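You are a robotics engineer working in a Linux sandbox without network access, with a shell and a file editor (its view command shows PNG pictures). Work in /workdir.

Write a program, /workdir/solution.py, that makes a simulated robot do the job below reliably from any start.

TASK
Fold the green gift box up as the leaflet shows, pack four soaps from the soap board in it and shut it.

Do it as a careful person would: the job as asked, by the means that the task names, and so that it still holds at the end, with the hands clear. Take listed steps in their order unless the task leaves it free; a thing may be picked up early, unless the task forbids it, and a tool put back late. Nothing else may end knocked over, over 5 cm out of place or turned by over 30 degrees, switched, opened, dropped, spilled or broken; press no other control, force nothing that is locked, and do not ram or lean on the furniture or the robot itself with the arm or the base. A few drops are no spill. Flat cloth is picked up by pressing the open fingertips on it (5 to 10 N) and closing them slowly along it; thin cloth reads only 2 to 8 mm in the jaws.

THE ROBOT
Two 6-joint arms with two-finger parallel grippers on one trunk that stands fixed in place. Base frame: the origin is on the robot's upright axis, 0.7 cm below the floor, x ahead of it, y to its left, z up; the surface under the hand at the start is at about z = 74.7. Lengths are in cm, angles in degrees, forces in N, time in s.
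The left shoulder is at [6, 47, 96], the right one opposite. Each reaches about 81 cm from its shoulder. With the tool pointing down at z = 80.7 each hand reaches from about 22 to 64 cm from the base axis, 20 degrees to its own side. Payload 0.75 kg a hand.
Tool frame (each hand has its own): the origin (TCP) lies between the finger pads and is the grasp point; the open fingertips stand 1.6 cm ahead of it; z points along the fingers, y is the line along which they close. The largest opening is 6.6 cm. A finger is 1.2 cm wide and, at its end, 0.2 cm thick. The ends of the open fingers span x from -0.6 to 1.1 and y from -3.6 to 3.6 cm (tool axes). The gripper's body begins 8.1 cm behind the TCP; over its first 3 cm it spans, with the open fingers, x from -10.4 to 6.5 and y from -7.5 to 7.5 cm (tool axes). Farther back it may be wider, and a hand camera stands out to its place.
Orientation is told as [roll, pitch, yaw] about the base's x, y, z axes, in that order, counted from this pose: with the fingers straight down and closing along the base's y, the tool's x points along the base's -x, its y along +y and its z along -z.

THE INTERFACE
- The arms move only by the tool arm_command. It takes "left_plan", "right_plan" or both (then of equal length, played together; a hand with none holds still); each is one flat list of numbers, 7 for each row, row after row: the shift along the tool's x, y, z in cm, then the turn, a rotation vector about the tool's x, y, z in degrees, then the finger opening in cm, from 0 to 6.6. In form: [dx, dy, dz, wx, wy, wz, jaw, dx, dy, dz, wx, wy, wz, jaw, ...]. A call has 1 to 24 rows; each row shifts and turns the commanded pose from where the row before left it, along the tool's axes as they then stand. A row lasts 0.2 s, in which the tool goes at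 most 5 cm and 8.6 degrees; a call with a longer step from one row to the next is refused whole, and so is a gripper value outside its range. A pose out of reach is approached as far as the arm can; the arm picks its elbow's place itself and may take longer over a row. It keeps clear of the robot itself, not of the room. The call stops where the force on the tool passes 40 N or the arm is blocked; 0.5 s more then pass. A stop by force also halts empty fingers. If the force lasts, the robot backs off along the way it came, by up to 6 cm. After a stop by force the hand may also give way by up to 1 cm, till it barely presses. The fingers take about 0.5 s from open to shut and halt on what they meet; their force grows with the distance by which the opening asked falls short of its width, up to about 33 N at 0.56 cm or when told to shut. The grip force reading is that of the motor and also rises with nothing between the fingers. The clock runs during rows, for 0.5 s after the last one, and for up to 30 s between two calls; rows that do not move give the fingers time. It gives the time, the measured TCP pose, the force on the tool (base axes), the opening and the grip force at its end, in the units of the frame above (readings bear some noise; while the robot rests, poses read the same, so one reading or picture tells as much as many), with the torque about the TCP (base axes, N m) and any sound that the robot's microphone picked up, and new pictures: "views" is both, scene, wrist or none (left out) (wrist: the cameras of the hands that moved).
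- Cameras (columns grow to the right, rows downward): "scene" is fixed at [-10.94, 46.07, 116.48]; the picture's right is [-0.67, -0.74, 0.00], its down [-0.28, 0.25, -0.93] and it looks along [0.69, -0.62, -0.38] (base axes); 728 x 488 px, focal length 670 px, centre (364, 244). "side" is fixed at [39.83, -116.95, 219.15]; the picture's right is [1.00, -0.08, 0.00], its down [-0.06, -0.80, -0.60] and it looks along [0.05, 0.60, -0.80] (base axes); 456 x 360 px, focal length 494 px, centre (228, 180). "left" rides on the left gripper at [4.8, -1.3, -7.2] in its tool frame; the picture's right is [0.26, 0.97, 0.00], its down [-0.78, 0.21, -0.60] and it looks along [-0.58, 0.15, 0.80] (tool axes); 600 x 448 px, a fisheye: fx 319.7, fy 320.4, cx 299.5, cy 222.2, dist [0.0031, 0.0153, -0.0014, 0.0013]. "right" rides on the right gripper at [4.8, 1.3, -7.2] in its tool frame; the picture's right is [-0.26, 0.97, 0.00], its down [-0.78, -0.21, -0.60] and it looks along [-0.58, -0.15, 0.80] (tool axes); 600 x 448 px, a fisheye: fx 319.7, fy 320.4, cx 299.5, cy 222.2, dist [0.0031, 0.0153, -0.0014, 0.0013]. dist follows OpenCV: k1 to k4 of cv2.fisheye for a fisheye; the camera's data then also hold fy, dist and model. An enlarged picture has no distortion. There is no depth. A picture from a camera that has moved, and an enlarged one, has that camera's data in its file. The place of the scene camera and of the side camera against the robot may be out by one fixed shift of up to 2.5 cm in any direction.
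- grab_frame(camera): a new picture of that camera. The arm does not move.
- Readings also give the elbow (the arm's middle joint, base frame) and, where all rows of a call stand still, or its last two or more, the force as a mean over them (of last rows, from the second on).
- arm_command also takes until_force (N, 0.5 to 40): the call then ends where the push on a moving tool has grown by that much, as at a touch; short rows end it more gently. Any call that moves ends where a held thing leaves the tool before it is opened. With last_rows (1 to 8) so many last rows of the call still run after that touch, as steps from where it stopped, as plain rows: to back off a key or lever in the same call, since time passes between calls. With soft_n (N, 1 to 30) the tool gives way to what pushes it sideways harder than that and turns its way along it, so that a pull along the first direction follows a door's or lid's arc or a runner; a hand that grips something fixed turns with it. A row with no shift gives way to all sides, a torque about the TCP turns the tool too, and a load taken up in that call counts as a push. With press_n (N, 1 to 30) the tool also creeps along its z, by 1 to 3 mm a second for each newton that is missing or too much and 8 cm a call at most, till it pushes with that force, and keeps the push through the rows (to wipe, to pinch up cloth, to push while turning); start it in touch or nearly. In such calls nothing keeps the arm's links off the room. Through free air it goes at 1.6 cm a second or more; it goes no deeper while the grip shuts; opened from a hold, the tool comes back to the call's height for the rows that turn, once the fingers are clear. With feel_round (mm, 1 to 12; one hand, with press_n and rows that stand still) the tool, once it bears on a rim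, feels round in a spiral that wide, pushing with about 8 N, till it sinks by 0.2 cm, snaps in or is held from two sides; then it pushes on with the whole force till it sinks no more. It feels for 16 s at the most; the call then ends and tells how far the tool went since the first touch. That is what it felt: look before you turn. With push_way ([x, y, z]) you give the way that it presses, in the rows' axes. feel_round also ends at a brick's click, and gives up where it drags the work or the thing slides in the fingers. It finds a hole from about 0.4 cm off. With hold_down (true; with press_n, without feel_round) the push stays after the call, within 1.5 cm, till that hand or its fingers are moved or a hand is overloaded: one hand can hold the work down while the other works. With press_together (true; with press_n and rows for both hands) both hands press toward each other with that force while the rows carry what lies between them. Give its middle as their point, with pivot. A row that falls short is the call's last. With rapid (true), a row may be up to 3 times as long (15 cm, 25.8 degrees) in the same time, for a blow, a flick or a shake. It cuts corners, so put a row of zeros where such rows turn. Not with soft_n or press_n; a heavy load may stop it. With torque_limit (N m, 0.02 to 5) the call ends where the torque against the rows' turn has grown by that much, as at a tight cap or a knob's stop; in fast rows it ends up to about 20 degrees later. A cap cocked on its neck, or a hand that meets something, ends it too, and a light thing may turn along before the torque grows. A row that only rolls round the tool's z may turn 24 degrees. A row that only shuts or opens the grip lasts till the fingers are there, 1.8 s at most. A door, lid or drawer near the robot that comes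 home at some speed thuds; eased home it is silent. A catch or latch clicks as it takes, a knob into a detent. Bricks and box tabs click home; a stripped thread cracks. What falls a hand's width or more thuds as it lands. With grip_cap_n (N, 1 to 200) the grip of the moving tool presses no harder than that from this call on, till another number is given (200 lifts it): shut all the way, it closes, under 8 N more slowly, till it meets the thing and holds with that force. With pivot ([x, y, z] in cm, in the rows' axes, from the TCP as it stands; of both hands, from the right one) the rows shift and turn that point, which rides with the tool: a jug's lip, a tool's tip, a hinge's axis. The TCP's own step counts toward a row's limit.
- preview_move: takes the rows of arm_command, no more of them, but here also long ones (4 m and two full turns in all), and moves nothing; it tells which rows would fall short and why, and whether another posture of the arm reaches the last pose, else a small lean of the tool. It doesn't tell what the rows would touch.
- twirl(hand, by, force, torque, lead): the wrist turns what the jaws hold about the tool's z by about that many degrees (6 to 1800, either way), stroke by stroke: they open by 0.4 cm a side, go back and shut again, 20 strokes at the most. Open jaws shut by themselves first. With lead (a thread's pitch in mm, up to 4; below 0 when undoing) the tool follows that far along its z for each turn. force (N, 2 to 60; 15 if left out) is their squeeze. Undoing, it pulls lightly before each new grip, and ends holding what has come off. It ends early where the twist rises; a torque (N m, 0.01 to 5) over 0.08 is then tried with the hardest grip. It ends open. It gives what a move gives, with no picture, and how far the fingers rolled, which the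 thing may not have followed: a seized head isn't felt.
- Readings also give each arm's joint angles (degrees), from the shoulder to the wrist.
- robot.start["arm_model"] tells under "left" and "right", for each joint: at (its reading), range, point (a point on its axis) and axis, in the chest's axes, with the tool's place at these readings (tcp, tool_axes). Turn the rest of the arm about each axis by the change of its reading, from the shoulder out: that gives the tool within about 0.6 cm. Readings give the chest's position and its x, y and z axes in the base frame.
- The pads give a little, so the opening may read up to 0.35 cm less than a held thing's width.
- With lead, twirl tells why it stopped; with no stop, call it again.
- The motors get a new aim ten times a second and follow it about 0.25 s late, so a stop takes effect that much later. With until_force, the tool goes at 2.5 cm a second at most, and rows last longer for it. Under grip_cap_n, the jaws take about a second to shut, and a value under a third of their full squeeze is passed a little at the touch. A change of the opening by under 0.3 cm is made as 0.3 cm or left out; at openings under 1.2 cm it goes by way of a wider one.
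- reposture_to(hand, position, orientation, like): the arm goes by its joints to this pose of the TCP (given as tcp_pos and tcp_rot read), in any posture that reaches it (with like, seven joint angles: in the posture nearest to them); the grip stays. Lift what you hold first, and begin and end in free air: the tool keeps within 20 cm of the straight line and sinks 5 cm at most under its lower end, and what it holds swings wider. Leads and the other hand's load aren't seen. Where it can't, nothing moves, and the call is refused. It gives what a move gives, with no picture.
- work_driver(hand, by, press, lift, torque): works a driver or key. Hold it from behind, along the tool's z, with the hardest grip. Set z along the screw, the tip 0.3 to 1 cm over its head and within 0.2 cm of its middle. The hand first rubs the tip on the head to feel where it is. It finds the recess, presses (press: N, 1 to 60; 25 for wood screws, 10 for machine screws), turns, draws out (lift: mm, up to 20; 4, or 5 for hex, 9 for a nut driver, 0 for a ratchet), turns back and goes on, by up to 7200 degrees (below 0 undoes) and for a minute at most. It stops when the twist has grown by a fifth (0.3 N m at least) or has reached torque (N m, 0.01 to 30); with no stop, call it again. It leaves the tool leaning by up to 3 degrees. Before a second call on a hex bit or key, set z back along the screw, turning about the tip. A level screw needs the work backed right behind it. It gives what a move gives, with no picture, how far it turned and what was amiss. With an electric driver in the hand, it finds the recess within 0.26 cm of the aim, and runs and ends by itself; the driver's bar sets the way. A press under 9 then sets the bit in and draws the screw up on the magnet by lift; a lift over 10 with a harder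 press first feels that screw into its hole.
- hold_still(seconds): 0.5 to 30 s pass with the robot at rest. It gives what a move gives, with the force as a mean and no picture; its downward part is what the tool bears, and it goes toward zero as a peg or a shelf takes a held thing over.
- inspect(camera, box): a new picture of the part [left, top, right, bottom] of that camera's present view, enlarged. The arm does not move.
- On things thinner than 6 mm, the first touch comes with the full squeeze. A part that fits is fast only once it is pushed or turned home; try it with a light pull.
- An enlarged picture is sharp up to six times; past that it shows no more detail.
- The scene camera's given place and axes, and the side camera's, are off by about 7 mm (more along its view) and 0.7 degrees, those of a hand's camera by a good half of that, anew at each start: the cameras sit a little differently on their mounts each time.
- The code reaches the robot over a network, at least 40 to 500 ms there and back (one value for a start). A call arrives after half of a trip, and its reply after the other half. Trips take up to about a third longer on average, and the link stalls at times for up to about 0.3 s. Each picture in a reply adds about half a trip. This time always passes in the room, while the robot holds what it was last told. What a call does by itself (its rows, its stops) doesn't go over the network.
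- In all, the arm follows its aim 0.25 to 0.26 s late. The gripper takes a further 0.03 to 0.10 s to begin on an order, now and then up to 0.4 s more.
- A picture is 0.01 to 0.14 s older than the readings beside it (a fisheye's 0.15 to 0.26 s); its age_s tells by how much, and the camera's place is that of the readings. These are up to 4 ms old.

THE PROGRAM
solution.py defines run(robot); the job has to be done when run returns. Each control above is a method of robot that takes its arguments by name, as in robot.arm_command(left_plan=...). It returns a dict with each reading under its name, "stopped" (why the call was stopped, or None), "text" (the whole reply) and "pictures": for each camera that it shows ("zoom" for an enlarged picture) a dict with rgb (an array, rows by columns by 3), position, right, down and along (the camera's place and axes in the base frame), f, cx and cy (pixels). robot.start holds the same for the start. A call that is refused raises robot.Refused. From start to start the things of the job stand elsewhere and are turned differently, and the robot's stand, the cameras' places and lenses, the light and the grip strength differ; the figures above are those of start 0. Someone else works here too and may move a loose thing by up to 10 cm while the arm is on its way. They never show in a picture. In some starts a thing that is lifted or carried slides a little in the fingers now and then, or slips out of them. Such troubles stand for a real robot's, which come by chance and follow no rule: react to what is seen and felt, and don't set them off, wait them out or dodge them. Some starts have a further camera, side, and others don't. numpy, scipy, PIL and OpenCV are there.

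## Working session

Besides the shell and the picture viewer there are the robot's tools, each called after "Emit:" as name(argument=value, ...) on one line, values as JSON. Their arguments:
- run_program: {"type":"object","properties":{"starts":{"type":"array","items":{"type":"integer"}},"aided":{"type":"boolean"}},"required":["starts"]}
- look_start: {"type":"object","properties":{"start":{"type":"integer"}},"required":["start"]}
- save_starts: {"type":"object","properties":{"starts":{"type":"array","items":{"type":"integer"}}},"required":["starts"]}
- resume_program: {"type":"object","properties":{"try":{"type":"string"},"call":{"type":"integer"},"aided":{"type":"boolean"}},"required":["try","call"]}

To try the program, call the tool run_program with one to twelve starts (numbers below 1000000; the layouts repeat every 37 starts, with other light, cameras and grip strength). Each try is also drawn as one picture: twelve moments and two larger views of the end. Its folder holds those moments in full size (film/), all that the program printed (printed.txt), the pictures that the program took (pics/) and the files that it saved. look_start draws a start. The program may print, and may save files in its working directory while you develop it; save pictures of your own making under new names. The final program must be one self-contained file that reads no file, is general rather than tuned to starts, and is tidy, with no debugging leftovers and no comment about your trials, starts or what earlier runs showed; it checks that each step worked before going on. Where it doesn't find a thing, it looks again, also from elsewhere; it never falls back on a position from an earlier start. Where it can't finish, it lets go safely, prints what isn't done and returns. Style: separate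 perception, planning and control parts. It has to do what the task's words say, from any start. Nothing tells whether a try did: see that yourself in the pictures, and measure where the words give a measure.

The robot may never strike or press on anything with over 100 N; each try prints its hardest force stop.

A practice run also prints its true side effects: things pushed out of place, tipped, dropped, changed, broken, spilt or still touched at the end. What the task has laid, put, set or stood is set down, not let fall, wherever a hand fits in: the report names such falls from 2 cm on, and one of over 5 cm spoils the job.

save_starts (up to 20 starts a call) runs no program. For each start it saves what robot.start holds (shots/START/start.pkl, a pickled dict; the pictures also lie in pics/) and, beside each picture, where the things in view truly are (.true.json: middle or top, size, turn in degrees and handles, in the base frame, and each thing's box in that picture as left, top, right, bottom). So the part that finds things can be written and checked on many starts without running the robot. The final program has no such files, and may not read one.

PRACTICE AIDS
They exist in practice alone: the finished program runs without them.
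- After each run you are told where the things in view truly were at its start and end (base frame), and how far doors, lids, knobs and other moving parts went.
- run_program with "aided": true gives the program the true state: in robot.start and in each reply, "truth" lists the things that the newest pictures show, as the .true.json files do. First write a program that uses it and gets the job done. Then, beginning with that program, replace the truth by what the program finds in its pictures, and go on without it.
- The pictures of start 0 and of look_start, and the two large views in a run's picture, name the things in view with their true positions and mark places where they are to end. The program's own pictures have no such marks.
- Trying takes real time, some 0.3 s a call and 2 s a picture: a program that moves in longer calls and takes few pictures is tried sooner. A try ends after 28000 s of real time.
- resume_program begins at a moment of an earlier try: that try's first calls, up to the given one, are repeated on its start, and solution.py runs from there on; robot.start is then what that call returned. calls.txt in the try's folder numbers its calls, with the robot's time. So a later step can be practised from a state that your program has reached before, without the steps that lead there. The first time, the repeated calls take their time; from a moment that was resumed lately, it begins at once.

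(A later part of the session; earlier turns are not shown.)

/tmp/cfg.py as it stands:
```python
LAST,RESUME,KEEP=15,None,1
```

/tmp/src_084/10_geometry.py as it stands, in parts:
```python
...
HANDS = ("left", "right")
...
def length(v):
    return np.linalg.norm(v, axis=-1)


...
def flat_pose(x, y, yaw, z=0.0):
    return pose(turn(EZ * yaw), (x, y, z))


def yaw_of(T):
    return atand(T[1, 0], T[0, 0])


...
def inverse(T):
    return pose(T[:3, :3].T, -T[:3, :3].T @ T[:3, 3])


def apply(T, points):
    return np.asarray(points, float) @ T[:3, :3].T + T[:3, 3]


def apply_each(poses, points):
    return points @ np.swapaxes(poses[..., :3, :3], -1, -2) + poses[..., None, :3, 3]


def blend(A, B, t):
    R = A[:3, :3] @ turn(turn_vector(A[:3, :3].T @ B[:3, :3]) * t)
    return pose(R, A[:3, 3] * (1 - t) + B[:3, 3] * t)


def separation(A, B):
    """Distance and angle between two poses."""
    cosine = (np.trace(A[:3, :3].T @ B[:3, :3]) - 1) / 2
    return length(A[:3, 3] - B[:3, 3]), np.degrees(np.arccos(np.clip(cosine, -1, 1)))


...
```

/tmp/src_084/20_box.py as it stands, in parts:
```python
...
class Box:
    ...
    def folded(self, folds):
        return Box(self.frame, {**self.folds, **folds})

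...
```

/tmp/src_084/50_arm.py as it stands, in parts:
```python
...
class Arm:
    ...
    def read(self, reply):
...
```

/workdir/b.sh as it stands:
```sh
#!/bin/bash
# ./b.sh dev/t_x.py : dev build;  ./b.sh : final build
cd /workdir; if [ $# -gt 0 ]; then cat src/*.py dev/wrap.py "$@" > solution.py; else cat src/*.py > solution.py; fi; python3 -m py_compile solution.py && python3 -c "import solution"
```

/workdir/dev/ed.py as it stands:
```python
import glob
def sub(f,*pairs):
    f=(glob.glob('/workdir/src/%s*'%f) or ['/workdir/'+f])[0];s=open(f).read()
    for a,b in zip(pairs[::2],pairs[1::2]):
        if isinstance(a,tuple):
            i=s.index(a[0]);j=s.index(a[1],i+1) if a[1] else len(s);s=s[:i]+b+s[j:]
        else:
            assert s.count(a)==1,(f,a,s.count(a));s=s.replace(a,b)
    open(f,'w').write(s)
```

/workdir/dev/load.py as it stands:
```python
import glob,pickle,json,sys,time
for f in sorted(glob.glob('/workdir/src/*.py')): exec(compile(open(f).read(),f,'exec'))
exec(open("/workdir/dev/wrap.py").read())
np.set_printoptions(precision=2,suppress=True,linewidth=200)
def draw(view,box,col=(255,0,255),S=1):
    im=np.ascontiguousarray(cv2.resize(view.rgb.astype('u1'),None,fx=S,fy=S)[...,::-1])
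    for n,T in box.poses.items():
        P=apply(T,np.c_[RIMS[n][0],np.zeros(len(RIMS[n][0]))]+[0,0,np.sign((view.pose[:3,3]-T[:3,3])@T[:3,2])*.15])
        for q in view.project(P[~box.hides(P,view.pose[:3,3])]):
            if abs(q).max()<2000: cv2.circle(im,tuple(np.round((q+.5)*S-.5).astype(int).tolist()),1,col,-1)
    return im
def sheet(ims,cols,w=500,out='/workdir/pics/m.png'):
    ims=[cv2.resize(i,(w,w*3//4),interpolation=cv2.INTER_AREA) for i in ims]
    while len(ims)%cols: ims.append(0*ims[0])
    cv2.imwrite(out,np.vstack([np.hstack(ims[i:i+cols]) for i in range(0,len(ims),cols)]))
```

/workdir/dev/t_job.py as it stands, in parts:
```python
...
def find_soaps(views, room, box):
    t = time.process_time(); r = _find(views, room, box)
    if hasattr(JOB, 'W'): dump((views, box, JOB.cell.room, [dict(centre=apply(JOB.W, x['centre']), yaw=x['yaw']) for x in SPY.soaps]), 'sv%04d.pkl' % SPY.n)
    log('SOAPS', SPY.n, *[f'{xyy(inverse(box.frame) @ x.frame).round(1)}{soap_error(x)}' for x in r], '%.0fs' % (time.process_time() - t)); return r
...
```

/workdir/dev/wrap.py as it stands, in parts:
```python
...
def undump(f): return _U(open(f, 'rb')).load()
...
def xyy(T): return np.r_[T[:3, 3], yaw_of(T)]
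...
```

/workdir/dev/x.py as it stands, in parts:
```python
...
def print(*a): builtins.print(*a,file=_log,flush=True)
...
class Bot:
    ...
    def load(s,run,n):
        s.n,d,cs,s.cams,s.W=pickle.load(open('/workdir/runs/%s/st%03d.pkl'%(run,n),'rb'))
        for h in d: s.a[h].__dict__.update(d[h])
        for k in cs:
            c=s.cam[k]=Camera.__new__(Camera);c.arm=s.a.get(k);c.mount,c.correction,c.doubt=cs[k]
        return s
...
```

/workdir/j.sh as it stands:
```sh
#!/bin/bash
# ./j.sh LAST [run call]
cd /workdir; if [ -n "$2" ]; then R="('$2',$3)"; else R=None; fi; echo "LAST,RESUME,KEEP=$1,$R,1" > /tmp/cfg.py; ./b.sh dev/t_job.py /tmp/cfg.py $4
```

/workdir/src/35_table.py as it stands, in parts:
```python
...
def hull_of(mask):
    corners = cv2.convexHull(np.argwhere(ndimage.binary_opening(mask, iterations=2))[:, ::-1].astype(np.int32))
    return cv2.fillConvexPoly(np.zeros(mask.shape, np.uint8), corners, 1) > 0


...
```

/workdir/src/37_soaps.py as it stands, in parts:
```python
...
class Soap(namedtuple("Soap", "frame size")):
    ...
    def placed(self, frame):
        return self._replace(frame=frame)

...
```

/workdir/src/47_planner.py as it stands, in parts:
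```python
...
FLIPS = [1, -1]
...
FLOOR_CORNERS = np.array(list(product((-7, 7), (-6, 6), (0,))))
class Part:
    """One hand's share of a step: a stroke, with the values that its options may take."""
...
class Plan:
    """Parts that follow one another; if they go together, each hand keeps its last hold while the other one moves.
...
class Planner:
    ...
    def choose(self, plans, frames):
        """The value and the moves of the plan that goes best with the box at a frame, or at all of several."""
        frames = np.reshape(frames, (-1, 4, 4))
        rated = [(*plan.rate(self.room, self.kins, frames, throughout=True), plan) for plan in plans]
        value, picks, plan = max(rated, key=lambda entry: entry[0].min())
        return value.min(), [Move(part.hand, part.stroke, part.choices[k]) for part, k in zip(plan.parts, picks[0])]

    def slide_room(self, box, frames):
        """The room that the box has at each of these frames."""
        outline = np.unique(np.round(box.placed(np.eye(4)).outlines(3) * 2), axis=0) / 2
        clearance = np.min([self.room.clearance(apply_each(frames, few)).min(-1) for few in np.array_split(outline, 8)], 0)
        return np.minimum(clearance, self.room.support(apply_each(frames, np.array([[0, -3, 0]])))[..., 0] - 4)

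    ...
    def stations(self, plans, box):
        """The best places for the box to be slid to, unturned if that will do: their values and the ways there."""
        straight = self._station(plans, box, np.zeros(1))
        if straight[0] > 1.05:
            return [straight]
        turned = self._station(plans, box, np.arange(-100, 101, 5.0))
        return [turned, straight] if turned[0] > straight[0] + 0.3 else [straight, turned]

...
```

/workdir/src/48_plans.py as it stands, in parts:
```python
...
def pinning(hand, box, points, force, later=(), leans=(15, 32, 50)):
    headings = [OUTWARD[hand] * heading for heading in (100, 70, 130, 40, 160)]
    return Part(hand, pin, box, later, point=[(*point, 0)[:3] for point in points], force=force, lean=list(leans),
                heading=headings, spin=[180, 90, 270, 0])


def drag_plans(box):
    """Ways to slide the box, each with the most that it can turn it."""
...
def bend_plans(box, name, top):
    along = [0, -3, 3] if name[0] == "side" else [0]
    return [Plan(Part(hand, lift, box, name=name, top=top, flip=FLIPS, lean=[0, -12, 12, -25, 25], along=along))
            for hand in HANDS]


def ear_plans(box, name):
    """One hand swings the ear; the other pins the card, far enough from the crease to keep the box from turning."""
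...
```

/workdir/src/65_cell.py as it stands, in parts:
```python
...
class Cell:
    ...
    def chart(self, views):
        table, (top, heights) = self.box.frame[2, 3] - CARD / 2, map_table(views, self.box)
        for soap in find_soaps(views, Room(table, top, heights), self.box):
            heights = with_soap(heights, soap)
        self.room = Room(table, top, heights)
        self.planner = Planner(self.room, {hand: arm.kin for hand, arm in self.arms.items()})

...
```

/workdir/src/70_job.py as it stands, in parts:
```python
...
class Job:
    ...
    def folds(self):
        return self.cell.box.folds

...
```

View /workdir/pics/m.png

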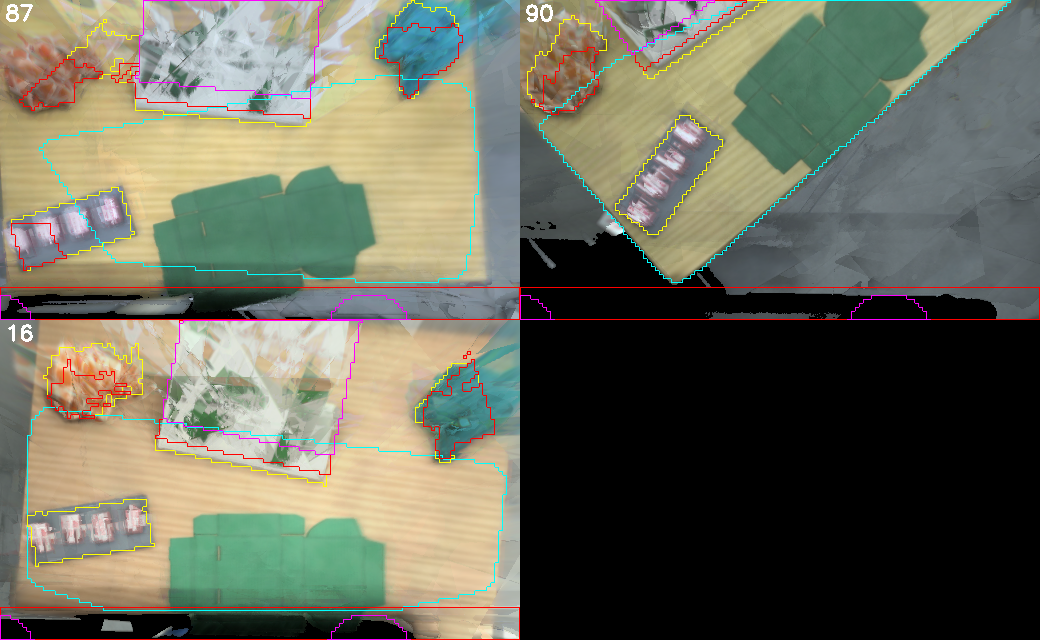

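```bash
cd /workdir && cat summ.py; ls shots | wc -l; python3 - <<'E'
import glob,json,re
o=[]
for d in sorted(glob.glob('shots/*'),key=lambda d:int(d.split('/')[1])):
    T={}
    for f in glob.glob(d+'/pics/*.true.json'):
        j=json.load(open(f));j=j if isinstance(j,list) else [v for v in j.values() if isinstance(v,list) and v and isinstance(v[0],dict)][0] if any(isinstance(v,list) and v and isinstance(v[0],dict) for v in j.values()) else []
        for t in j: T[t['name']]=t
    b=T.get('green gift box') or T.get('green gift box inside')
    o.append(f"{d[6:]}:({b['centre'][0]:.0f},{b['centre'][1]:.0f},{(b['yaw'])%360-180:.0f})" if b else d)
print(' '.join(o))
E
for d in runs/09[056]*; do echo -n "${d##*start}:$(grep -m1 -o 'B=\[.*\]' $d/log.txt) "; done
```

```text
import json,glob,pickle,sys
import numpy as np
for s in sorted(int(p.split('/')[1]) for p in glob.glob('shots/*')):
    th={}
    soaps={}
    for f in glob.glob(f'shots/{s}/pics/*.true.json'):
        for t in json.load(open(f))['things']:
            if t['name']=='soap': soaps[tuple(t['centre'])]=t
            else: th[t['name']]=t
    d=pickle.load(open(f'shots/{s}/start.pkl','rb'))
    b=th['green gift box']; sb=th.get('soap board',{})
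    print(s,b['centre'],b['size'],(b['yaw'])%360-180, 'board',sb.get('centre'),sb.get('yaw',0)%180,len(soaps),len(d['pictures']), d['pictures']['scene']['position'],d['pictures'].get('side',{}).get('position'), [k for k in th if 'gift' not in k and 'soap' not in k])
40
0:(52,-22,15) 1:(47,-15,-20) 2:(48,-25,-19) 3:(32,-10,-14) 4:(43,-8,-3) 5:(44,-24,-24) 6:(43,-26,24) 7:(49,-17,3) 8:(42,-14,35) 9:(36,-21,-32) 10:(31,-23,-8) 11:(39,-22,-19) 12:(42,-23,2) 13:(28,-14,13) 14:(34,-13,-10) 15:(56,-19,72) 16:(26,-17,1) 17:(32,-27,-19) 18:(51,-17,39) 19:(46,-9,8) 20:(48,-9,27) 21:(44,-24,-37) 22:(35,-16,-17) 23:(43,-16,5) 24:(44,-16,8) 25:(31,-30,-3) 26:(34,-27,-27) 27:(42,-25,5) 28:(34,-17,-8) 29:(39,-28,-30) 30:(31,-28,12) 31:(48,-25,2) 32:(33,-36,-1) 33:(40,-16,-20) 34:(38,-24,-7) 35:(54,-32,-14) 36:(41,-21,-29) 37:(52,-22,15) 38:(47,-15,-20) 39:(48,-25,-19)
37:B=[ 52.2 -22.2  14.6] 38:B=[ 46.8 -15.2 -20.4] 41:B=[42.7 -7.5 -3.2] 42:B=[ 44.1 -23.9 -23.7] 43:B=[ 43.  -26.5  24. ] 44:B=[ 49.2 -16.9   2.8] 46:B=[ 36.2 -20.9 -31.9] 49:B=[ 42.4 -22.9   1.6] 54:B=[ 32.  -27.3 -18.7] 57:B=[48.1 -9.4 26.5] 63:B=[ 33.5 -27.  -27.3] 64:B=[ 41.7 -25.2   5.5] 101:B=[ 41.7 -25.2   5.5] 104:B=[ 31.1 -28.3  12. ] 74:B=[ 52.2 -22.2  14.6] 75:B=[ 46.8 -15.2 -20.4] 78:B=[42.7 -7.5 -3.2] 80:B=[ 43.  -26.5  24.1] 81:B=[ 49.2 -16.9   2.8] 83:B=[ 36.2 -20.9 -31.9] 89:B=[ 56.1 -18.6  72.6] 91:B=[ 32.  -27.3 -18.8] 94:B=[48.1 -9.4 26.5] 95:B=[ 43.7 -24.4 -36.7] 76:B=[ 47.7 -25.2 -19.3] 77:B=[ 31.9 -10.5 -14.1] 78:B=[42.7 -7.5 -3.2] 79:B=[ 44.1 -23.9 -23.7] 82:B=[ 42.2 -14.3  35.2] 84:B=[ 31.  -22.9  -8.1] 85:B=[ 39.4 -22.2 -19. ] 86:B=[ 42.4 -22.9   1.6] 87:B=[ 28.4 -14.2  12.6] 88:B=[ 34.1 -13.3  -9.5] 89:B=[ 56.1 -18.6  72.6] 90:B=[ 67.  -27.8  45.8] 
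```

Emit:
save_starts(starts=[53,127,164,201,238,275,62,99,136,173,50,124,161,52,126,163,67,141,69,143])

```text
shots/53: start.pkl, pics/000_scene.true.json, pics/000_right.true.json, pics/000_left.true.json, pics/000_side.true.json
shots/127: start.pkl, pics/000_scene.true.json, pics/000_right.true.json, pics/000_left.true.json, pics/000_side.true.json
shots/164: start.pkl, pics/000_scene.true.json, pics/000_right.true.json, pics/000_left.true.json, pics/000_side.true.json
shots/201: start.pkl, pics/000_scene.true.json, pics/000_right.true.json, pics/000_left.true.json, pics/000_side.true.json
shots/238: start.pkl, pics/000_scene.true.json, pics/000_right.true.json, pics/000_left.true.json, pics/000_side.true.json
shots/275: start.pkl, pics/000_scene.true.json, pics/000_right.true.json, pics/000_left.true.json, pics/000_side.true.json
shots/62: start.pkl, pics/000_scene.true.json, pics/000_right.true.json, pics/000_left.true.json, pics/000_side.true.json
shots/99: start.pkl, pics/000_scene.true.json, pics/000_right.true.json, pics/000_left.true.json, pics/000_side.true.json
shots/136: start.pkl, pics/000_scene.true.json, pics/000_right.true.json, pics/000_left.true.json, pics/000_side.true.json
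shots/173: start.pkl, pics/000_scene.true.json, pics/000_right.true.json, pics/000_left.true.json, pics/000_side.true.json
shots/50: start.pkl, pics/000_scene.true.json, pics/000_right.true.json, pics/000_left.true.json, pics/000_side.true.json
shots/124: start.pkl, pics/000_scene.true.json, pics/000_right.true.json, pics/000_left.true.json, pics/000_side.true.json
shots/161: start.pkl, pics/000_scene.true.json, pics/000_right.true.json, pics/000_left.true.json, pics/000_side.true.json
shots/52: start.pkl, pics/000_scene.true.json, pics/000_right.true.json, pics/000_left.true.json, pics/000_side.true.json
shots/126: start.pkl, pics/000_scene.true.json, pics/000_right.true.json, pics/000_left.true.json, pics/000_side.true.json
shots/163: start.pkl, pics/000_scene.true.json, pics/000_right.true.json, pics/000_left.true.json, pics/000_side.true.json
shots/67: start.pkl, pics/000_scene.true.json, pics/000_right.true.json, pics/000_left.true.json, pics/000_side.true.json
shots/141: start.pkl, pics/000_scene.true.json, pics/000_right.true.json, pics/000_left.true.json, pics/000_side.true.json
shots/69: start.pkl, pics/000_scene.true.json, pics/000_right.true.json, pics/000_left.true.json, pics/000_side.true.json
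shots/143: start.pkl, pics/000_scene.true.json, pics/000_right.true.json, pics/000_left.true.json, pics/000_side.true.json
```

```bash
cd /workdir && cat > dev/stands.py <<'E'
import glob,json,pickle
L={}
for d in sorted(glob.glob('shots/*'),key=lambda d:int(d.split('/')[1])):
    T={t['name']:t for f in glob.glob(d+'/pics/*.true.json') for t in json.load(open(f))['things']}
    b=T.get('green gift box') or T.get('green gift box inside');n=int(d[6:])
    L.setdefault(n%37,{}).setdefault(f"({b['centre'][0]:.0f},{b['centre'][1]:.0f},{(b['yaw'])%360-180:.0f})"+('' if glob.glob(d+'/pics/*side*') else 'NOSIDE'),[]).append(n)
for k,v in L.items():
    if len(v)>1: print(k,v)
print(sum(len(x) for v in L.values() for x in v.values()))
E
python3 dev/stands.py; for d in runs/*start50??; do n=${d##*start}; echo -n "$((n%37)):$(grep -m1 -o 'B=\[.*\]' $d/log.txt) "; done
```

```text
13 {'(28,-14,13)': [13, 50, 124], '(34,-24,13)': [161]}
16 {'(26,-17,1)': [16, 127, 164, 201, 238, 275], '(67,-28,46)': [53]}
60bash: 50??: arithmetic syntax error: operand expected (error token is "?")
```

Emit:
save_starts(starts=[1000,1001,1002,1003,1004,1005,1006,1007,1008,1009,1010,1011,1012,1013,1014,1015,1016,1017,1018,1019])

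```text
shots/1000: start.pkl, pics/000_scene.true.json, pics/000_right.true.json, pics/000_left.true.json, pics/000_side.true.json
shots/1001: start.pkl, pics/000_scene.true.json, pics/000_right.true.json, pics/000_left.true.json, pics/000_side.true.json
shots/1002: start.pkl, pics/000_scene.true.json, pics/000_right.true.json, pics/000_left.true.json, pics/000_side.true.json
shots/1003: start.pkl, pics/000_scene.true.json, pics/000_right.true.json, pics/000_left.true.json, pics/000_side.true.json
shots/1004: start.pkl, pics/000_scene.true.json, pics/000_right.true.json, pics/000_left.true.json, pics/000_side.true.json
shots/1005: start.pkl, pics/000_scene.true.json, pics/000_right.true.json, pics/000_left.true.json, pics/000_side.true.json
shots/1006: start.pkl, pics/000_scene.true.json, pics/000_right.true.json, pics/000_left.true.json, pics/000_side.true.json
shots/1007: start.pkl, pics/000_scene.true.json, pics/000_right.true.json, pics/000_left.true.json, pics/000_side.true.json
shots/1008: start.pkl, pics/000_scene.true.json, pics/000_right.true.json, pics/000_left.true.json, pics/000_side.true.json
shots/1009: start.pkl, pics/000_scene.true.json, pics/000_right.true.json, pics/000_left.true.json, pics/000_side.true.json
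shots/1010: start.pkl, pics/000_scene.true.json, pics/000_right.true.json, pics/000_left.true.json, pics/000_side.true.json
shots/1011: start.pkl, pics/000_scene.true.json, pics/000_right.true.json, pics/000_left.true.json, pics/000_side.true.json
shots/1012: start.pkl, pics/000_scene.true.json, pics/000_right.true.json, pics/000_left.true.json, pics/000_side.true.json
shots/1013: start.pkl, pics/000_scene.true.json, pics/000_right.true.json, pics/000_left.true.json, pics/000_side.true.json
shots/1014: start.pkl, pics/000_scene.true.json, pics/000_right.true.json, pics/000_left.true.json, pics/000_side.true.json
shots/1015: start.pkl, pics/000_scene.true.json, pics/000_right.true.json, pics/000_left.true.json, pics/000_side.true.json
shots/1016: start.pkl, pics/000_scene.true.json, pics/000_right.true.json, pics/000_left.true.json, pics/000_side.true.json
shots/1017: start.pkl, pics/000_scene.true.json, pics/000_right.true.json, pics/000_left.true.json, pics/000_side.true.json
shots/1018: start.pkl, pics/000_scene.true.json, pics/000_right.true.json, pics/000_left.true.json, pics/000_side.true.json
shots/1019: start.pkl, pics/000_scene.true.json, pics/000_right.true.json, pics/000_left.true.json, pics/000_side.true.json
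```

Emit:
save_starts(starts=[1020,1021,1022,1023,1024,1025,1026,1027,1028,1029,1030,1031,1032,1033,1034,1035,1036,1037,1038,1039])

```text
shots/1020: start.pkl, pics/000_scene.true.json, pics/000_right.true.json, pics/000_left.true.json, pics/000_side.true.json
shots/1021: start.pkl, pics/000_scene.true.json, pics/000_right.true.json, pics/000_left.true.json, pics/000_side.true.json
shots/1022: start.pkl, pics/000_scene.true.json, pics/000_right.true.json, pics/000_left.true.json, pics/000_side.true.json
shots/1023: start.pkl, pics/000_scene.true.json, pics/000_right.true.json, pics/000_left.true.json, pics/000_side.true.json
shots/1024: start.pkl, pics/000_scene.true.json, pics/000_right.true.json, pics/000_left.true.json, pics/000_side.true.json
shots/1025: start.pkl, pics/000_scene.true.json, pics/000_right.true.json, pics/000_left.true.json, pics/000_side.true.json
shots/1026: start.pkl, pics/000_scene.true.json, pics/000_right.true.json, pics/000_left.true.json, pics/000_side.true.json
shots/1027: start.pkl, pics/000_scene.true.json, pics/000_right.true.json, pics/000_left.true.json, pics/000_side.true.json
shots/1028: start.pkl, pics/000_scene.true.json, pics/000_right.true.json, pics/000_left.true.json, pics/000_side.true.json
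shots/1029: start.pkl, pics/000_scene.true.json, pics/000_right.true.json, pics/000_left.true.json, pics/000_side.true.json
shots/1030: start.pkl, pics/000_scene.true.json, pics/000_right.true.json, pics/000_left.true.json, pics/000_side.true.json
shots/1031: start.pkl, pics/000_scene.true.json, pics/000_right.true.json, pics/000_left.true.json, pics/000_side.true.json
shots/1032: start.pkl, pics/000_scene.true.json, pics/000_right.true.json, pics/000_left.true.json, pics/000_side.true.json
shots/1033: start.pkl, pics/000_scene.true.json, pics/000_right.true.json, pics/000_left.true.json, pics/000_side.true.json
shots/1034: start.pkl, pics/000_scene.true.json, pics/000_right.true.json, pics/000_left.true.json, pics/000_side.true.json
shots/1035: start.pkl, pics/000_scene.true.json, pics/000_right.true.json, pics/000_left.true.json, pics/000_side.true.json
shots/1036: start.pkl, pics/000_scene.true.json, pics/000_right.true.json, pics/000_left.true.json, pics/000_side.true.json
shots/1037: start.pkl, pics/000_scene.true.json, pics/000_right.true.json, pics/000_left.true.json, pics/000_side.true.json
shots/1038: start.pkl, pics/000_scene.true.json, pics/000_right.true.json, pics/000_left.true.json, pics/000_side.true.json
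shots/1039: start.pkl, pics/000_scene.true.json, pics/000_right.true.json, pics/000_left.true.json, pics/000_side.true.json
```

Emit:
save_starts(starts=[1040,1041,1042,1043,1044,1045,1046,1047,1048,1049,1050,1051,1052,1053,1054,1055,1056,1057,1058,1059])

```text
shots/1040: start.pkl, pics/000_scene.true.json, pics/000_right.true.json, pics/000_left.true.json, pics/000_side.true.json
shots/1041: start.pkl, pics/000_scene.true.json, pics/000_right.true.json, pics/000_left.true.json, pics/000_side.true.json
shots/1042: start.pkl, pics/000_scene.true.json, pics/000_right.true.json, pics/000_left.true.json, pics/000_side.true.json
shots/1043: start.pkl, pics/000_scene.true.json, pics/000_right.true.json, pics/000_left.true.json, pics/000_side.true.json
shots/1044: start.pkl, pics/000_scene.true.json, pics/000_right.true.json, pics/000_left.true.json, pics/000_side.true.json
shots/1045: start.pkl, pics/000_scene.true.json, pics/000_right.true.json, pics/000_left.true.json, pics/000_side.true.json
shots/1046: start.pkl, pics/000_scene.true.json, pics/000_right.true.json, pics/000_left.true.json, pics/000_side.true.json
shots/1047: start.pkl, pics/000_scene.true.json, pics/000_right.true.json, pics/000_left.true.json, pics/000_side.true.json
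shots/1048: start.pkl, pics/000_scene.true.json, pics/000_right.true.json, pics/000_left.true.json, pics/000_side.true.json
shots/1049: start.pkl, pics/000_scene.true.json, pics/000_right.true.json, pics/000_left.true.json, pics/000_side.true.json
shots/1050: start.pkl, pics/000_scene.true.json, pics/000_right.true.json, pics/000_left.true.json, pics/000_side.true.json
shots/1051: start.pkl, pics/000_scene.true.json, pics/000_right.true.json, pics/000_left.true.json, pics/000_side.true.json
shots/1052: start.pkl, pics/000_scene.true.json, pics/000_right.true.json, pics/000_left.true.json, pics/000_side.true.json
shots/1053: start.pkl, pics/000_scene.true.json, pics/000_right.true.json, pics/000_left.true.json, pics/000_side.true.json
shots/1054: start.pkl, pics/000_scene.true.json, pics/000_right.true.json, pics/000_left.true.json, pics/000_side.true.json
shots/1055: start.pkl, pics/000_scene.true.json, pics/000_right.true.json, pics/000_left.true.json, pics/000_side.true.json
shots/1056: start.pkl, pics/000_scene.true.json, pics/000_right.true.json, pics/000_left.true.json, pics/000_side.true.json
shots/1057: start.pkl, pics/000_scene.true.json, pics/000_right.true.json, pics/000_left.true.json, pics/000_side.true.json
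shots/1058: start.pkl, pics/000_scene.true.json, pics/000_right.true.json, pics/000_left.true.json, pics/000_side.true.json
shots/1059: start.pkl, pics/000_scene.true.json, pics/000_right.true.json, pics/000_left.true.json, pics/000_side.true.json
```

Emit:
save_starts(starts=[1060,1061,1062,1063,1064,1065,1066,1067,1068,1069,1070,1071,1072,1073,1074,1075,1076,1077,1078,1079])

```text
shots/1060: start.pkl, pics/000_scene.true.json, pics/000_right.true.json, pics/000_left.true.json, pics/000_side.true.json
shots/1061: start.pkl, pics/000_scene.true.json, pics/000_right.true.json, pics/000_left.true.json, pics/000_side.true.json
shots/1062: start.pkl, pics/000_scene.true.json, pics/000_right.true.json, pics/000_left.true.json, pics/000_side.true.json
shots/1063: start.pkl, pics/000_scene.true.json, pics/000_right.true.json, pics/000_left.true.json, pics/000_side.true.json
shots/1064: start.pkl, pics/000_scene.true.json, pics/000_right.true.json, pics/000_left.true.json, pics/000_side.true.json
shots/1065: start.pkl, pics/000_scene.true.json, pics/000_right.true.json, pics/000_left.true.json, pics/000_side.true.json
shots/1066: start.pkl, pics/000_scene.true.json, pics/000_right.true.json, pics/000_left.true.json, pics/000_side.true.json
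shots/1067: start.pkl, pics/000_scene.true.json, pics/000_right.true.json, pics/000_left.true.json, pics/000_side.true.json
shots/1068: start.pkl, pics/000_scene.true.json, pics/000_right.true.json, pics/000_left.true.json, pics/000_side.true.json
shots/1069: start.pkl, pics/000_scene.true.json, pics/000_right.true.json, pics/000_left.true.json, pics/000_side.true.json
shots/1070: start.pkl, pics/000_scene.true.json, pics/000_right.true.json, pics/000_left.true.json, pics/000_side.true.json
shots/1071: start.pkl, pics/000_scene.true.json, pics/000_right.true.json, pics/000_left.true.json, pics/000_side.true.json
shots/1072: start.pkl, pics/000_scene.true.json, pics/000_right.true.json, pics/000_left.true.json, pics/000_side.true.json
shots/1073: start.pkl, pics/000_scene.true.json, pics/000_right.true.json, pics/000_left.true.json, pics/000_side.true.json
shots/1074: start.pkl, pics/000_scene.true.json, pics/000_right.true.json, pics/000_left.true.json, pics/000_side.true.json
shots/1075: start.pkl, pics/000_scene.true.json, pics/000_right.true.json, pics/000_left.true.json, pics/000_side.true.json
shots/1076: start.pkl, pics/000_scene.true.json, pics/000_right.true.json, pics/000_left.true.json, pics/000_side.true.json
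shots/1077: start.pkl, pics/000_scene.true.json, pics/000_right.true.json, pics/000_left.true.json, pics/000_side.true.json
shots/1078: start.pkl, pics/000_scene.true.json, pics/000_right.true.json, pics/000_left.true.json, pics/000_side.true.json
shots/1079: start.pkl, pics/000_scene.true.json, pics/000_right.true.json, pics/000_left.true.json, pics/000_side.true.json
```

```bash
cd /workdir && python3 dev/stands.py
```

```text
13 {'(28,-14,13)': [13, 50, 124, 1012, 1049], '(34,-24,13)': [161]}
15 {'(56,-19,72)': [15, 52, 126, 163, 1051], '(30,-13,27)': [1014]}
16 {'(26,-17,1)': [16, 127, 164, 201, 238, 275, 1052], '(67,-28,46)': [53, 1015]}
23 {'(43,-16,5)': [23], '(43,-16,4)': [1022, 1059]}
28 {'(34,-17,-8)': [28, 1064], '(35,-14,37)': [1027]}
33 {'(40,-16,-20)': [33], '(46,-26,-20)': [1032, 1069]}
36 {'(41,-21,-29)': [36, 1035], '(36,-16,-29)': [1072]}
140
```

```bash
cd /workdir && python3 - <<'E'
import sys; sys.path.insert(0,'dev')
from ed import sub
sub('35','''    From outside, the table's wooden edge passes for more table, so only what nearly all views agree on counts as support.
''','''    Seen from outside, the table's wooden edge passes for more table; near the rim, nearly all views have to agree.
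''','''    top, support = hull_of(bare), hull_of(bare & (clear[..., 0] > 6 * covered))
''','''    top = hull_of(bare)
    support = hull_of(bare & (clear[..., 0] > 6 * covered) | (ndimage.distance_transform_edt(top) > 4))
''')
E
rm -rf shots/10??; cat > /tmp/a.py <<'E'
exec(open('/workdir/dev/load.py').read())
c,F,truth=undump(f'runs/096_start90/cell.pkl');c.chart(c.views);P=c.planner;b=c.box;print(len(c.views),xyy(b.frame))
for s in (1,-1):
    pl=bend_plans(b,('side',s),172)
    print(s,'here',P.choose(pl,b.frame)[0],[(round(v,2),xyy(p[-1]).round()) for v,p in P.stations(pl,b)])
for pl,_ in drag_plans(b): print(P.choose([pl],b.frame))
print(c.room.support(apply(b.frame,FLOOR_CORNERS)))
E
timeout 500 python3 /tmp/a.py; grep SLIDE runs/096_start90/log.txt; timeout 400 python3 dev/plan1.py 90
```

```text
25 [ 66.82 -28.12  74.91  45.5 ]
1 here -7.838901519397926 [(np.float64(1.42), array([ 58., -26.,  75., -55.])), (0, array([ 67., -28.,  75.,  45.]))]
-1 here -0.1831762385437891 [(np.float64(1.51), array([ 58., -26.,  75., -30.])), (0, array([ 67., -28.,  75.,  45.]))]
(np.float64(0.6935257599296927), [Move(hand='right', stroke=<function pin at 0x7f85e26f8ea0>, choice={'point': (-4, -4, 0), 'force': 8, 'lean': 32, 'heading': -160, 'spin': 0})])
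(np.float64(-1.6942241432128493), [Move(hand='left', stroke=<function pin at 0x7f85e26f8ea0>, choice={'point': (0, 17, 0), 'force': 8, 'lean': 50, 'heading': 70, 'spin': 0}), Move(hand='right', stroke=<function pin at 0x7f85e26f8ea0>, choice={'point': (0, -3, 0), 'force': 8, 'lean': 32, 'heading': -160, 'spin': 270})])
[ 8.1   7.31 22.17 20.71]
SLIDE [ 66.8 -28.1  74.9  45.5] [ 57.8 -26.1  74.9 -54.5]
90 start [ 67. -28.  45.]
   side1>17 -7.8 NOLEG[ 58. -26.  75. -55.] 8s
   side1>37 -7.4 NOLEG[ 56. -26.  75. -55.] 8s
   side1>82 -7.3 NOLEG[ 56. -26.  75. -55.] 7s
   side-1>17 -0.2 NOLEG[ 58. -22.  75.  75.] 7s
   side-1>37 -0.0 NOLEG[ 58. -22.  75.  75.] 7s
   side-1>82 -0.1 NOLEG[ 55. -24.  75. -50.] 8s
   e-- 1.1 rall[ 56 -26  45] rall[ 52 -22  45] rall[ 52 -20  45] 15s
   e+- -2.5 best 10s
   e++ -0.3 best 10s
   front 0.3 rall[ 53 -16  65] best 10s
   flap>17 0.9 rall[ 50 -20  45] rall[ 53 -18  25] 3s
   wing1>18 1.2 rall[ 65 -16 -15] rall[ 70 -12 -55] 3s
   raise 1.3 rall[ 67 -16 -50] rall[ 53 -20 -40] rall[ 43  -8 -35] 20s
   back 0.5 rall[ 49 -12 -35] best 5s
   slots 1.4 rall[ 49 -16   0] rall[ 50 -16  10] 14s
    soap [56.  1. 76. 52.] ('r', [55, -19, 10], -36) 2s
    soap [49.  5. 76. 54.] ('r', [28, 2, 120], -36) ('r', [47, -20, 10], 0) 2s
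    soap [44. 10. 76. 52.] ('r', [54, -13, 10], -36) 4s
    soap [37. 14. 76. 56.] ('l', [28, 2, 0], 0) ('r', [46, -14, 10], 0) 5s
   lid 0.5 rall[ 49 -16  10] best 6s
```

```bash
cd /workdir && grep -n -A3 "def yaw_of\|def apply_each\|def separation" src/10*; python3 - <<'E'
import sys; sys.path.insert(0,'dev')
from ed import sub
sub('48',('def drag_plans','def bend_plans'),'''def swings_along(point, frames):
    """Whether a blank that is pulled by one point would of itself turn much as these frames do."""
    spots, middles = apply_each(frames, np.array([(*point, 0), BLANK_MIDDLE])).swapaxes(0, 1)
    levers, wanted = (spots - middles)[1:], yaw_of(inverse(frames[0]) @ frames[-1])
    turns = np.cross(levers, np.diff(spots, axis=0))[:, 2] / (BLANK_RADIUS ** 2 + length(levers) ** 2)
    return abs(np.degrees(turns.sum()) - wanted) < min(10, 0.45 * abs(wanted))


def drag_plans(box):
    """Ways to slide the box, each with a test of whether it can take the box through a series of frames."""
    def drag(*parts, suits=lambda frames: True):
        return Plan(*parts, supported=False), suits

    walls = [name for name in (("side", 1), ("side", -1), "front") if box.folds[name] > 70]
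    if walls:
        for hand in HANDS:
            yield drag(Part(hand, drag_wall, box, name=walls, along=[0, -3, 3], flip=FLIPS, lean=[0, -20, 20, -40, 40]))
    yield drag(pinning("right", box, [(0, -3), (4, 0), (-4, -4)], 8), suits=lambda frames: separation(*frames[[0, -1]])[1] < 3)
    if box.folds["inner"] < 5:
        yield drag(pinning("left", box, [(0, 17)], 8), pinning("right", box, [(0, -3), (0, -20)], 8))
    if not walls:
        for point in product((0, -5, 5), (17, 4, -20)):
            yield drag(pinning("right", box, [point], 8), suits=partial(swings_along, point))


''','''SHUT = dict''','''BLANK_MIDDLE, BLANK_RADIUS = (0, -6, 0), 15
SHUT = dict''')
sub('47','''            for plan, most_turn in drags:
                if separation(path[0], end)[1] < most_turn:
''','''            for plan, suits in drags:
                if suits(frames):
''')
sub('10','from itertools','from functools import partial\nfrom itertools')
E
head -20 src/10*; (timeout 570 python3 dev/plan1.py 90 > /tmp/o1 &  timeout 570 python3 dev/plan1.py 89 > /tmp/o2; wait); cat /tmp/o1; head -4 /tmp/o2
```

```text
79:def yaw_of(T):
80-    return atand(T[1, 0], T[0, 0])
81-
82-
--
97:def apply_each(poses, points):
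98-    return points @ np.swapaxes(poses[..., :3, :3], -1, -2) + poses[..., None, :3, 3]
99-
100-
--
106:def separation(A, B):
107-    """Distance and angle between two poses."""
108-    cosine = (np.trace(A[:3, :3].T @ B[:3, :3]) - 1) / 2
109-    return length(A[:3, 3] - B[:3, 3]), np.degrees(np.arccos(np.clip(cosine, -1, 1)))
import re
from collections import deque, namedtuple
from contextlib import suppress
from functools import partial
from itertools import product

import cv2
import numpy as np
from scipy import ndimage
from scipy.spatial import ConvexHull
from scipy.spatial.transform import Rotation

# ======================================================================================
# Geometry (cm and degrees; a pose is a 4 x 4 matrix)
# ======================================================================================

EX, EY, EZ = np.eye(3)
DOWN = np.diag([-1.0, 1.0, -1.0])
HANDS = ("left", "right")
OUTWARD = {"left": 1, "right": -1}
90 start [ 67. -28.  45.]
   side1>17 -7.8 NOLEG[ 58. -26.  75. -55.] 10s
   side1>37 -7.4 NOLEG[ 56. -26.  75. -55.] 10s
   side1>82 -7.3 NOLEG[ 56. -26.  75. -55.] 11s
   side-1>17 -0.2 NOLEG[ 58. -22.  75.  75.] 7s
   side-1>37 -0.0 NOLEG[ 58. -22.  75.  75.] 7s
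   side-1>82 -0.1 NOLEG[ 55. -24.  75. -50.] 9s
   e-- 1.1 rall[ 56 -26  45] rall[ 52 -22  45] rall[ 52 -20  45] 17s
   e+- -2.5 best 12s
   e++ -0.3 best 13s
   front 0.3 rall[ 53 -16  65] best 12s
   flap>17 0.9 rall[ 50 -20  45] rall[ 53 -18  25] 3s
   wing1>18 1.2 rall[ 65 -16 -15] rall[ 70 -12 -55] 3s
   raise 1.3 rall[ 67 -16 -50] rall[ 53 -20 -40] rall[ 43  -8 -35] 21s
   back 0.5 rall[ 49 -12 -35] best 5s
   slots 1.4 rall[ 49 -16   0] rall[ 50 -16  10] 14s
    soap [56.  1. 76. 52.] ('r', [55, -19, 10], -36) 2s
    soap [49.  5. 76. 54.] ('r', [28, 2, 120], -36) ('r', [47, -20, 10], 0) 2s
    soap [44. 10. 76. 52.] ('r', [54, -13, 10], -36) 3s
    soap [37. 14. 76. 56.] ('l', [28, 2, 0], 0) ('r', [46, -14, 10], 0) 4s
   lid 0.5 rall[ 49 -16  10] best 6s
89 start [ 56. -19.  72.]
   side-1>82 0.8 rpin[ 53 -23  77] NOLEG[ 53. -23.  73.  87.] 16s
   side1>17 1.2 rall[ 56 -27  87] 6s
   e-- 1.5 rall[ 50 -15  57] 16s
```

```bash
cd /workdir && cat > /tmp/a.py <<'E'
exec(open('/workdir/dev/load.py').read())
c,F,truth=undump(f'runs/096_start90/cell.pkl');c.chart(c.views);P=c.planner;b=c.box
pl=bend_plans(b,('side',-1),172);v,path=P.stations(pl,b)[0]
print([xyy(p)[[0,1,3]].round().astype(int).tolist() for p in path]);print(P.slide_room(b,np.array(path)))
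D=list(drag_plans(b))
for pl,s in D:
    o=[]
    for e in path[1:]:
        fr=np.array([blend(path[0],e,t) for t in np.linspace(0,1,13)]);o.append('%.1f'%P.choose([pl],fr)[0]+'*'*bool(s(fr)))
    print(pl.parts[0].choices[0]['point'],*o)
b=b.folded({('side',1):85,('side',-1):85}).placed(flat_pose(56,-26,-55,b.frame[2,3]))
for n in product(['ear'],(-1,1),(-1,1)): print(n,[(round(v,2),xyy(p[-1]).round()) for v,p in P.stations(ear_plans(b,n),b)])
E
timeout 500 python3 /tmp/a.py
```

```text
[[67, -28, 45], [65, -28, 40], [65, -28, 35], [64, -28, 30], [62, -28, 25], [62, -28, 20], [62, -28, 15], [62, -28, 10], [62, -28, 5], [62, -28, 0], [62, -28, -5], [62, -28, -10], [62, -28, -15], [61, -26, -20], [59, -26, -25], [58, -26, -30]]
[4.5  4.5  4.5  3.97 4.5  3.97 4.6  3.97 3.5  3.62 2.5  2.33 3.11 2.66 2.5  1.74]
(0, -3, 0) 0.7 0.7 0.7 0.7 0.7 0.7 0.7 0.2 -0.0 -0.1 -0.1 -0.1 -0.1 -0.1 -0.1
(0, 17, 0) -1.7* -1.8* -1.8* -1.9* -1.9* -1.9* -1.9* -2.6* -3.4* -4.4* -4.4* -4.4* -4.4* -4.4* -4.9*
(0, 17, 0) 1.5 1.5 1.5 1.5 1.3 1.1 1.1 1.1 1.0 0.5 0.1 -0.3 -0.4 -0.5 -0.3
(0, 4, 0) 1.0 1.0 1.0 1.0 1.0 1.0 1.0 1.0 1.0 1.0 1.0 1.0 1.0 1.0 1.0
(0, -20, 0) -4.0* -4.0* -4.0* -4.0* -4.0* -4.0* -4.0* -4.0* -4.0* -4.0* -4.0 -4.0 -4.0 -4.1 -4.1*
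(-5, 17, 0) 1.5 1.5 1.5 1.5 1.5 1.5 1.5 1.4 1.2 1.1 1.1 1.0 0.6 0.6 0.6
(-5, 4, 0) 1.5 1.5 1.5 1.5 1.5 1.5 1.5 1.5 1.5 1.5 1.5 1.5 1.5 1.5 1.5
(-5, -20, 0) -0.8* -0.8* -0.8* -0.8* -0.8* -0.8* -0.8* -0.8* -0.8* -0.8* -0.8* -0.8 -0.8* -0.8* -0.8*
(5, 17, 0) 1.1 1.1 1.1 1.1 1.0 0.8 0.2 -0.1 -0.2 -0.2 -0.2 -0.3 -0.4 -0.2 -0.8
(5, 4, 0) 0.0 0.0 0.0 0.0 0.0 0.0 -0.1 -0.1 -0.1 -0.1 -0.1 -0.1 -0.1 -0.1 -0.1
(5, -20, 0) -0.9* -0.9* -0.9* -0.9* -0.9* -0.9* -0.9* -0.9* -0.9* -0.9* -0.9 -0.9 -0.9 -0.9 -0.9
('ear', -1, -1) [(np.float64(0.91), array([ 53., -22.,  75.,  45.])), (0, array([ 56., -26.,  75., -55.]))]
('ear', -1, 1) [(np.float64(0.91), array([ 53., -22.,  75.,  45.])), (0, array([ 56., -26.,  75., -55.]))]
('ear', 1, -1) [(0, array([ 56., -26.,  75., -55.])), (0, array([ 56., -26.,  75., -55.]))]
('ear', 1, 1) [(0, array([ 56., -26.,  75., -55.])), (0, array([ 56., -26.,  75., -55.]))]
```

```bash
cd /workdir && python3 - <<'E'
import sys; sys.path.insert(0,'dev')
from ed import sub
sub('48',('def swings_along','def bend_plans'),'''def drag_plans(box):
    """Ways to slide the box, each with the most that it can turn it."""
    walls = [name for name in (("side", 1), ("side", -1), "front") if box.folds[name] > 70]
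    if walls:
        for hand in HANDS:
            yield Plan(Part(hand, drag_wall, box, name=walls, along=[0, -3, 3], flip=FLIPS, lean=[0, -20, 20, -40, 40]),
                       supported=False), 180
    yield Plan(pinning("right", box, [(0, -3), (4, 0), (-4, -4)], 8), supported=False), 3
    if box.folds["inner"] < 5:
        yield Plan(pinning("left", box, [(0, 17)], 8), pinning("right", box, [(0, -3), (0, -20)], 8), supported=False), 180


''','''BLANK_MIDDLE, BLANK_RADIUS = (0, -6, 0), 15
''','')
sub('47','''            for plan, suits in drags:
                if suits(frames):
''','''            for plan, most_turn in drags:
                if separation(path[0], end)[1] < most_turn:
''')
sub('10','from functools import partial\n','')
E
cat > /tmp/a.py <<'E'
exec(open('/workdir/dev/load.py').read())
for f in ('096_start87','095_start89','095_start101'):
    c,F,truth=undump(f'runs/{f}/cell.pkl');c.chart(c.views);print(f,len(find_soaps(c.views,c.room,c.box)),c.room.support(np.array([32.2,-14.6,73])))
E
timeout 300 python3 /tmp/a.py; awk '/STEP 10/,/STEP 11/' runs/096_start85/log.txt | grep -E "w\+=.*\(|BEGIN" | cut -c1-130 | head -24; grep -B14 -A3 "RECOVER 803" runs/096_start78/log.txt | cut -c1-170; ./j.sh 15; rm -rf runs/*/pics
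```

```text
096_start87 4 12.5
095_start89 4 -0.9142135623730951
095_start101 4 9.54987562112089
BEGIN 667 right lift {'name': ('wing', 1), 'top': 176, 'flip': 1, 'lean': 25, 'along': 0}
LOOK 683 [ 38.2 -23.2   0.1] [-0.  -0.  -0.2] w+=2(0) 1s
BEGIN 683 right lift {'name': ('wing', 1), 'top': 176, 'flip': 1, 'lean': 25, 'along': 0}
LOOK 698 [ 38.3 -23.3   0.2] [-0.1 -0.1 -0.1] w+=4(2) 1s
BEGIN 698 right lift {'name': ('wing', 1), 'top': 176, 'flip': 1, 'lean': 25, 'along': 0}
LOOK 713 [ 38.6 -23.2   0.2] [-0.1 -0.  -0. ] w+=4(3) 1s
BEGIN 713 right lift {'name': ('wing', 1), 'top': 176, 'flip': -1, 'lean': -12, 'along': 0}
LOOK 729 [ 39.2 -23.6  -0.3] [ 0.  -0.  -0.2] w+=6(4) 2s
BEGIN 729 right lift {'name': ('wing', 1), 'top': 176, 'flip': 1, 'lean': 25, 'along': 0}
LOOK 745 [ 39.3 -23.5  -0.1] [-0.  -0.   0.1] w+=6(5) 1s
BEGIN 745 right lift {'name': ('wing', 1), 'top': 176, 'flip': 1, 'lean': 25, 'along': 0}
LOOK 760 [ 39.4 -23.3   0.3] [-0.1 -0.  -0. ] w+=7(5) 1s
BEGIN 760 right lift {'name': ('wing', 1), 'top': 176, 'flip': 1, 'lean': 25, 'along': 0}
LOOK 775 [ 39.6 -23.2   0.5] [-0.1 -0.   0. ] w+=6(5) 1s
BEGIN 775 right lift {'name': ('wing', 1), 'top': 176, 'flip': -1, 'lean': -12, 'along': 0}
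LOOK 791 [ 39.9 -23.8   0.5] [-0.1 -0.1  0. ] w+=6(5) 2s
BEGIN 791 right lift {'name': ('wing', 1), 'top': 176, 'flip': 1, 'lean': 25, 'along': 0}
LOOK 807 [ 40.2 -23.6   0.5] [-0.  -0.1 -0.3] w+=6(5) 2s
BEGIN 807 right lift {'name': ('wing', 1), 'top': 176, 'flip': -1, 'lean': -12, 'along': 0}
LOOK 823 [ 40.5 -23.8   0.3] [-0.1 -0.  -0.2] w+=8(7) 2s
BEGIN 823 right lift {'name': ('wing', 1), 'top': 176, 'flip': -1, 'lean': -12, 'along': 0}
LOOK 840 [ 40.  -23.8  -1. ] [-0.1 -0.1 -0.1] w+=23(21) 2s
BEGIN 840 right lift {'name': ('wing', 1), 'top': 176, 'flip': 1, 'lean': 25, 'along': 0}
LOOK 856 [ 39.7 -23.3  -3.2] [-0.  -0.  -0.2] w+=37(38) 3s
  790 r at [  9.5 -22.6  22.3] e [-0.1 -0.  -0.2] F [-4 -5 -1] gap 6.59 /6.6 0.1 B=[ 43.8   0.4 -10.2]
  791 r at [ 2.8 -4.4 16.1] e [ 0.1  0.1 -0.3] F [-2 -6  1] gap 6.59 /6.6 0.0 
  793 r at [ 3.4 -5.9 11.9] e [ 0.   0.  -0.3] F [-5 -7  0] gap 6.59 /6.6 0.1 
  794 r at [-1.3 -1.8 14.5] e [ 0.1 -0.  -0.4] F [-7 -7  0] gap 6.59 /6.6 0.1 
  795 r at [-1.7 -1.2 15.6] e [ 0.2  0.  -0.4] F [-9 -9  0] gap 6.59 /6.6 0.1 
  797 r at [ -5.  -47.6  31.4] e [-0.2  0.   0.4] F [5 1 1] gap 6.59 /6.6 0.0 
LOOK 799 [ 43.2   0.2 -10.4] [-0.1  0.2 -0. ] 1s
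SOAPS 799 [-5.9 25.1  0.6 46.1][ 0.  -0.1 -0. ] [-10.7  31.    0.6  41.6][ 0.2 -0.1 -0.1] [-16.6  35.8   0.6  47.1][ 0.1 -0.  -0. ] [ 0.1 20.3  0.6 43.7][ 0.1 -0.1 -0. ] 
PREPARE 799
SLIDE [ 43.2   0.2  73.3 -10.4] [ 40.2 -17.8  73.3 -10.4]
BEGIN 799 left drag_wall {'name': ('side', -1), 'along': 3, 'flip': 1, 'lean': -40}
  800 l at [-9.8  8.1  9.4] e [-0. -0.  0.] F [-5  4  2] gap 3.97 /4.0 0.0 
LOOK FAILED
LOOK 803 [ 43.2   0.2 -10.4] [-0.1  0.2 -0. ] 1s
RECOVER 803 <run_path>.Upset: the box is not as expected
  804 l at [-21.6  42.4  31.1] e [-0.1 -0.2  0. ] F [6 0 2] gap 6.46 /6.6 0.2 
  805 l at [-27.3   8.3  22.8] e [0.3 0.2 0.2] F [2 0 4] gap 6.46 /6.6 0.1 B=[43.8  0.4 -9.9]
  807 l at [-7.5 15.4 27.6] e [-0.  -0.2  0. ] F [-8  2 -3] gap 6.46 /6.6 0.0 B=[ 43.8   0.4 -10.1]
```

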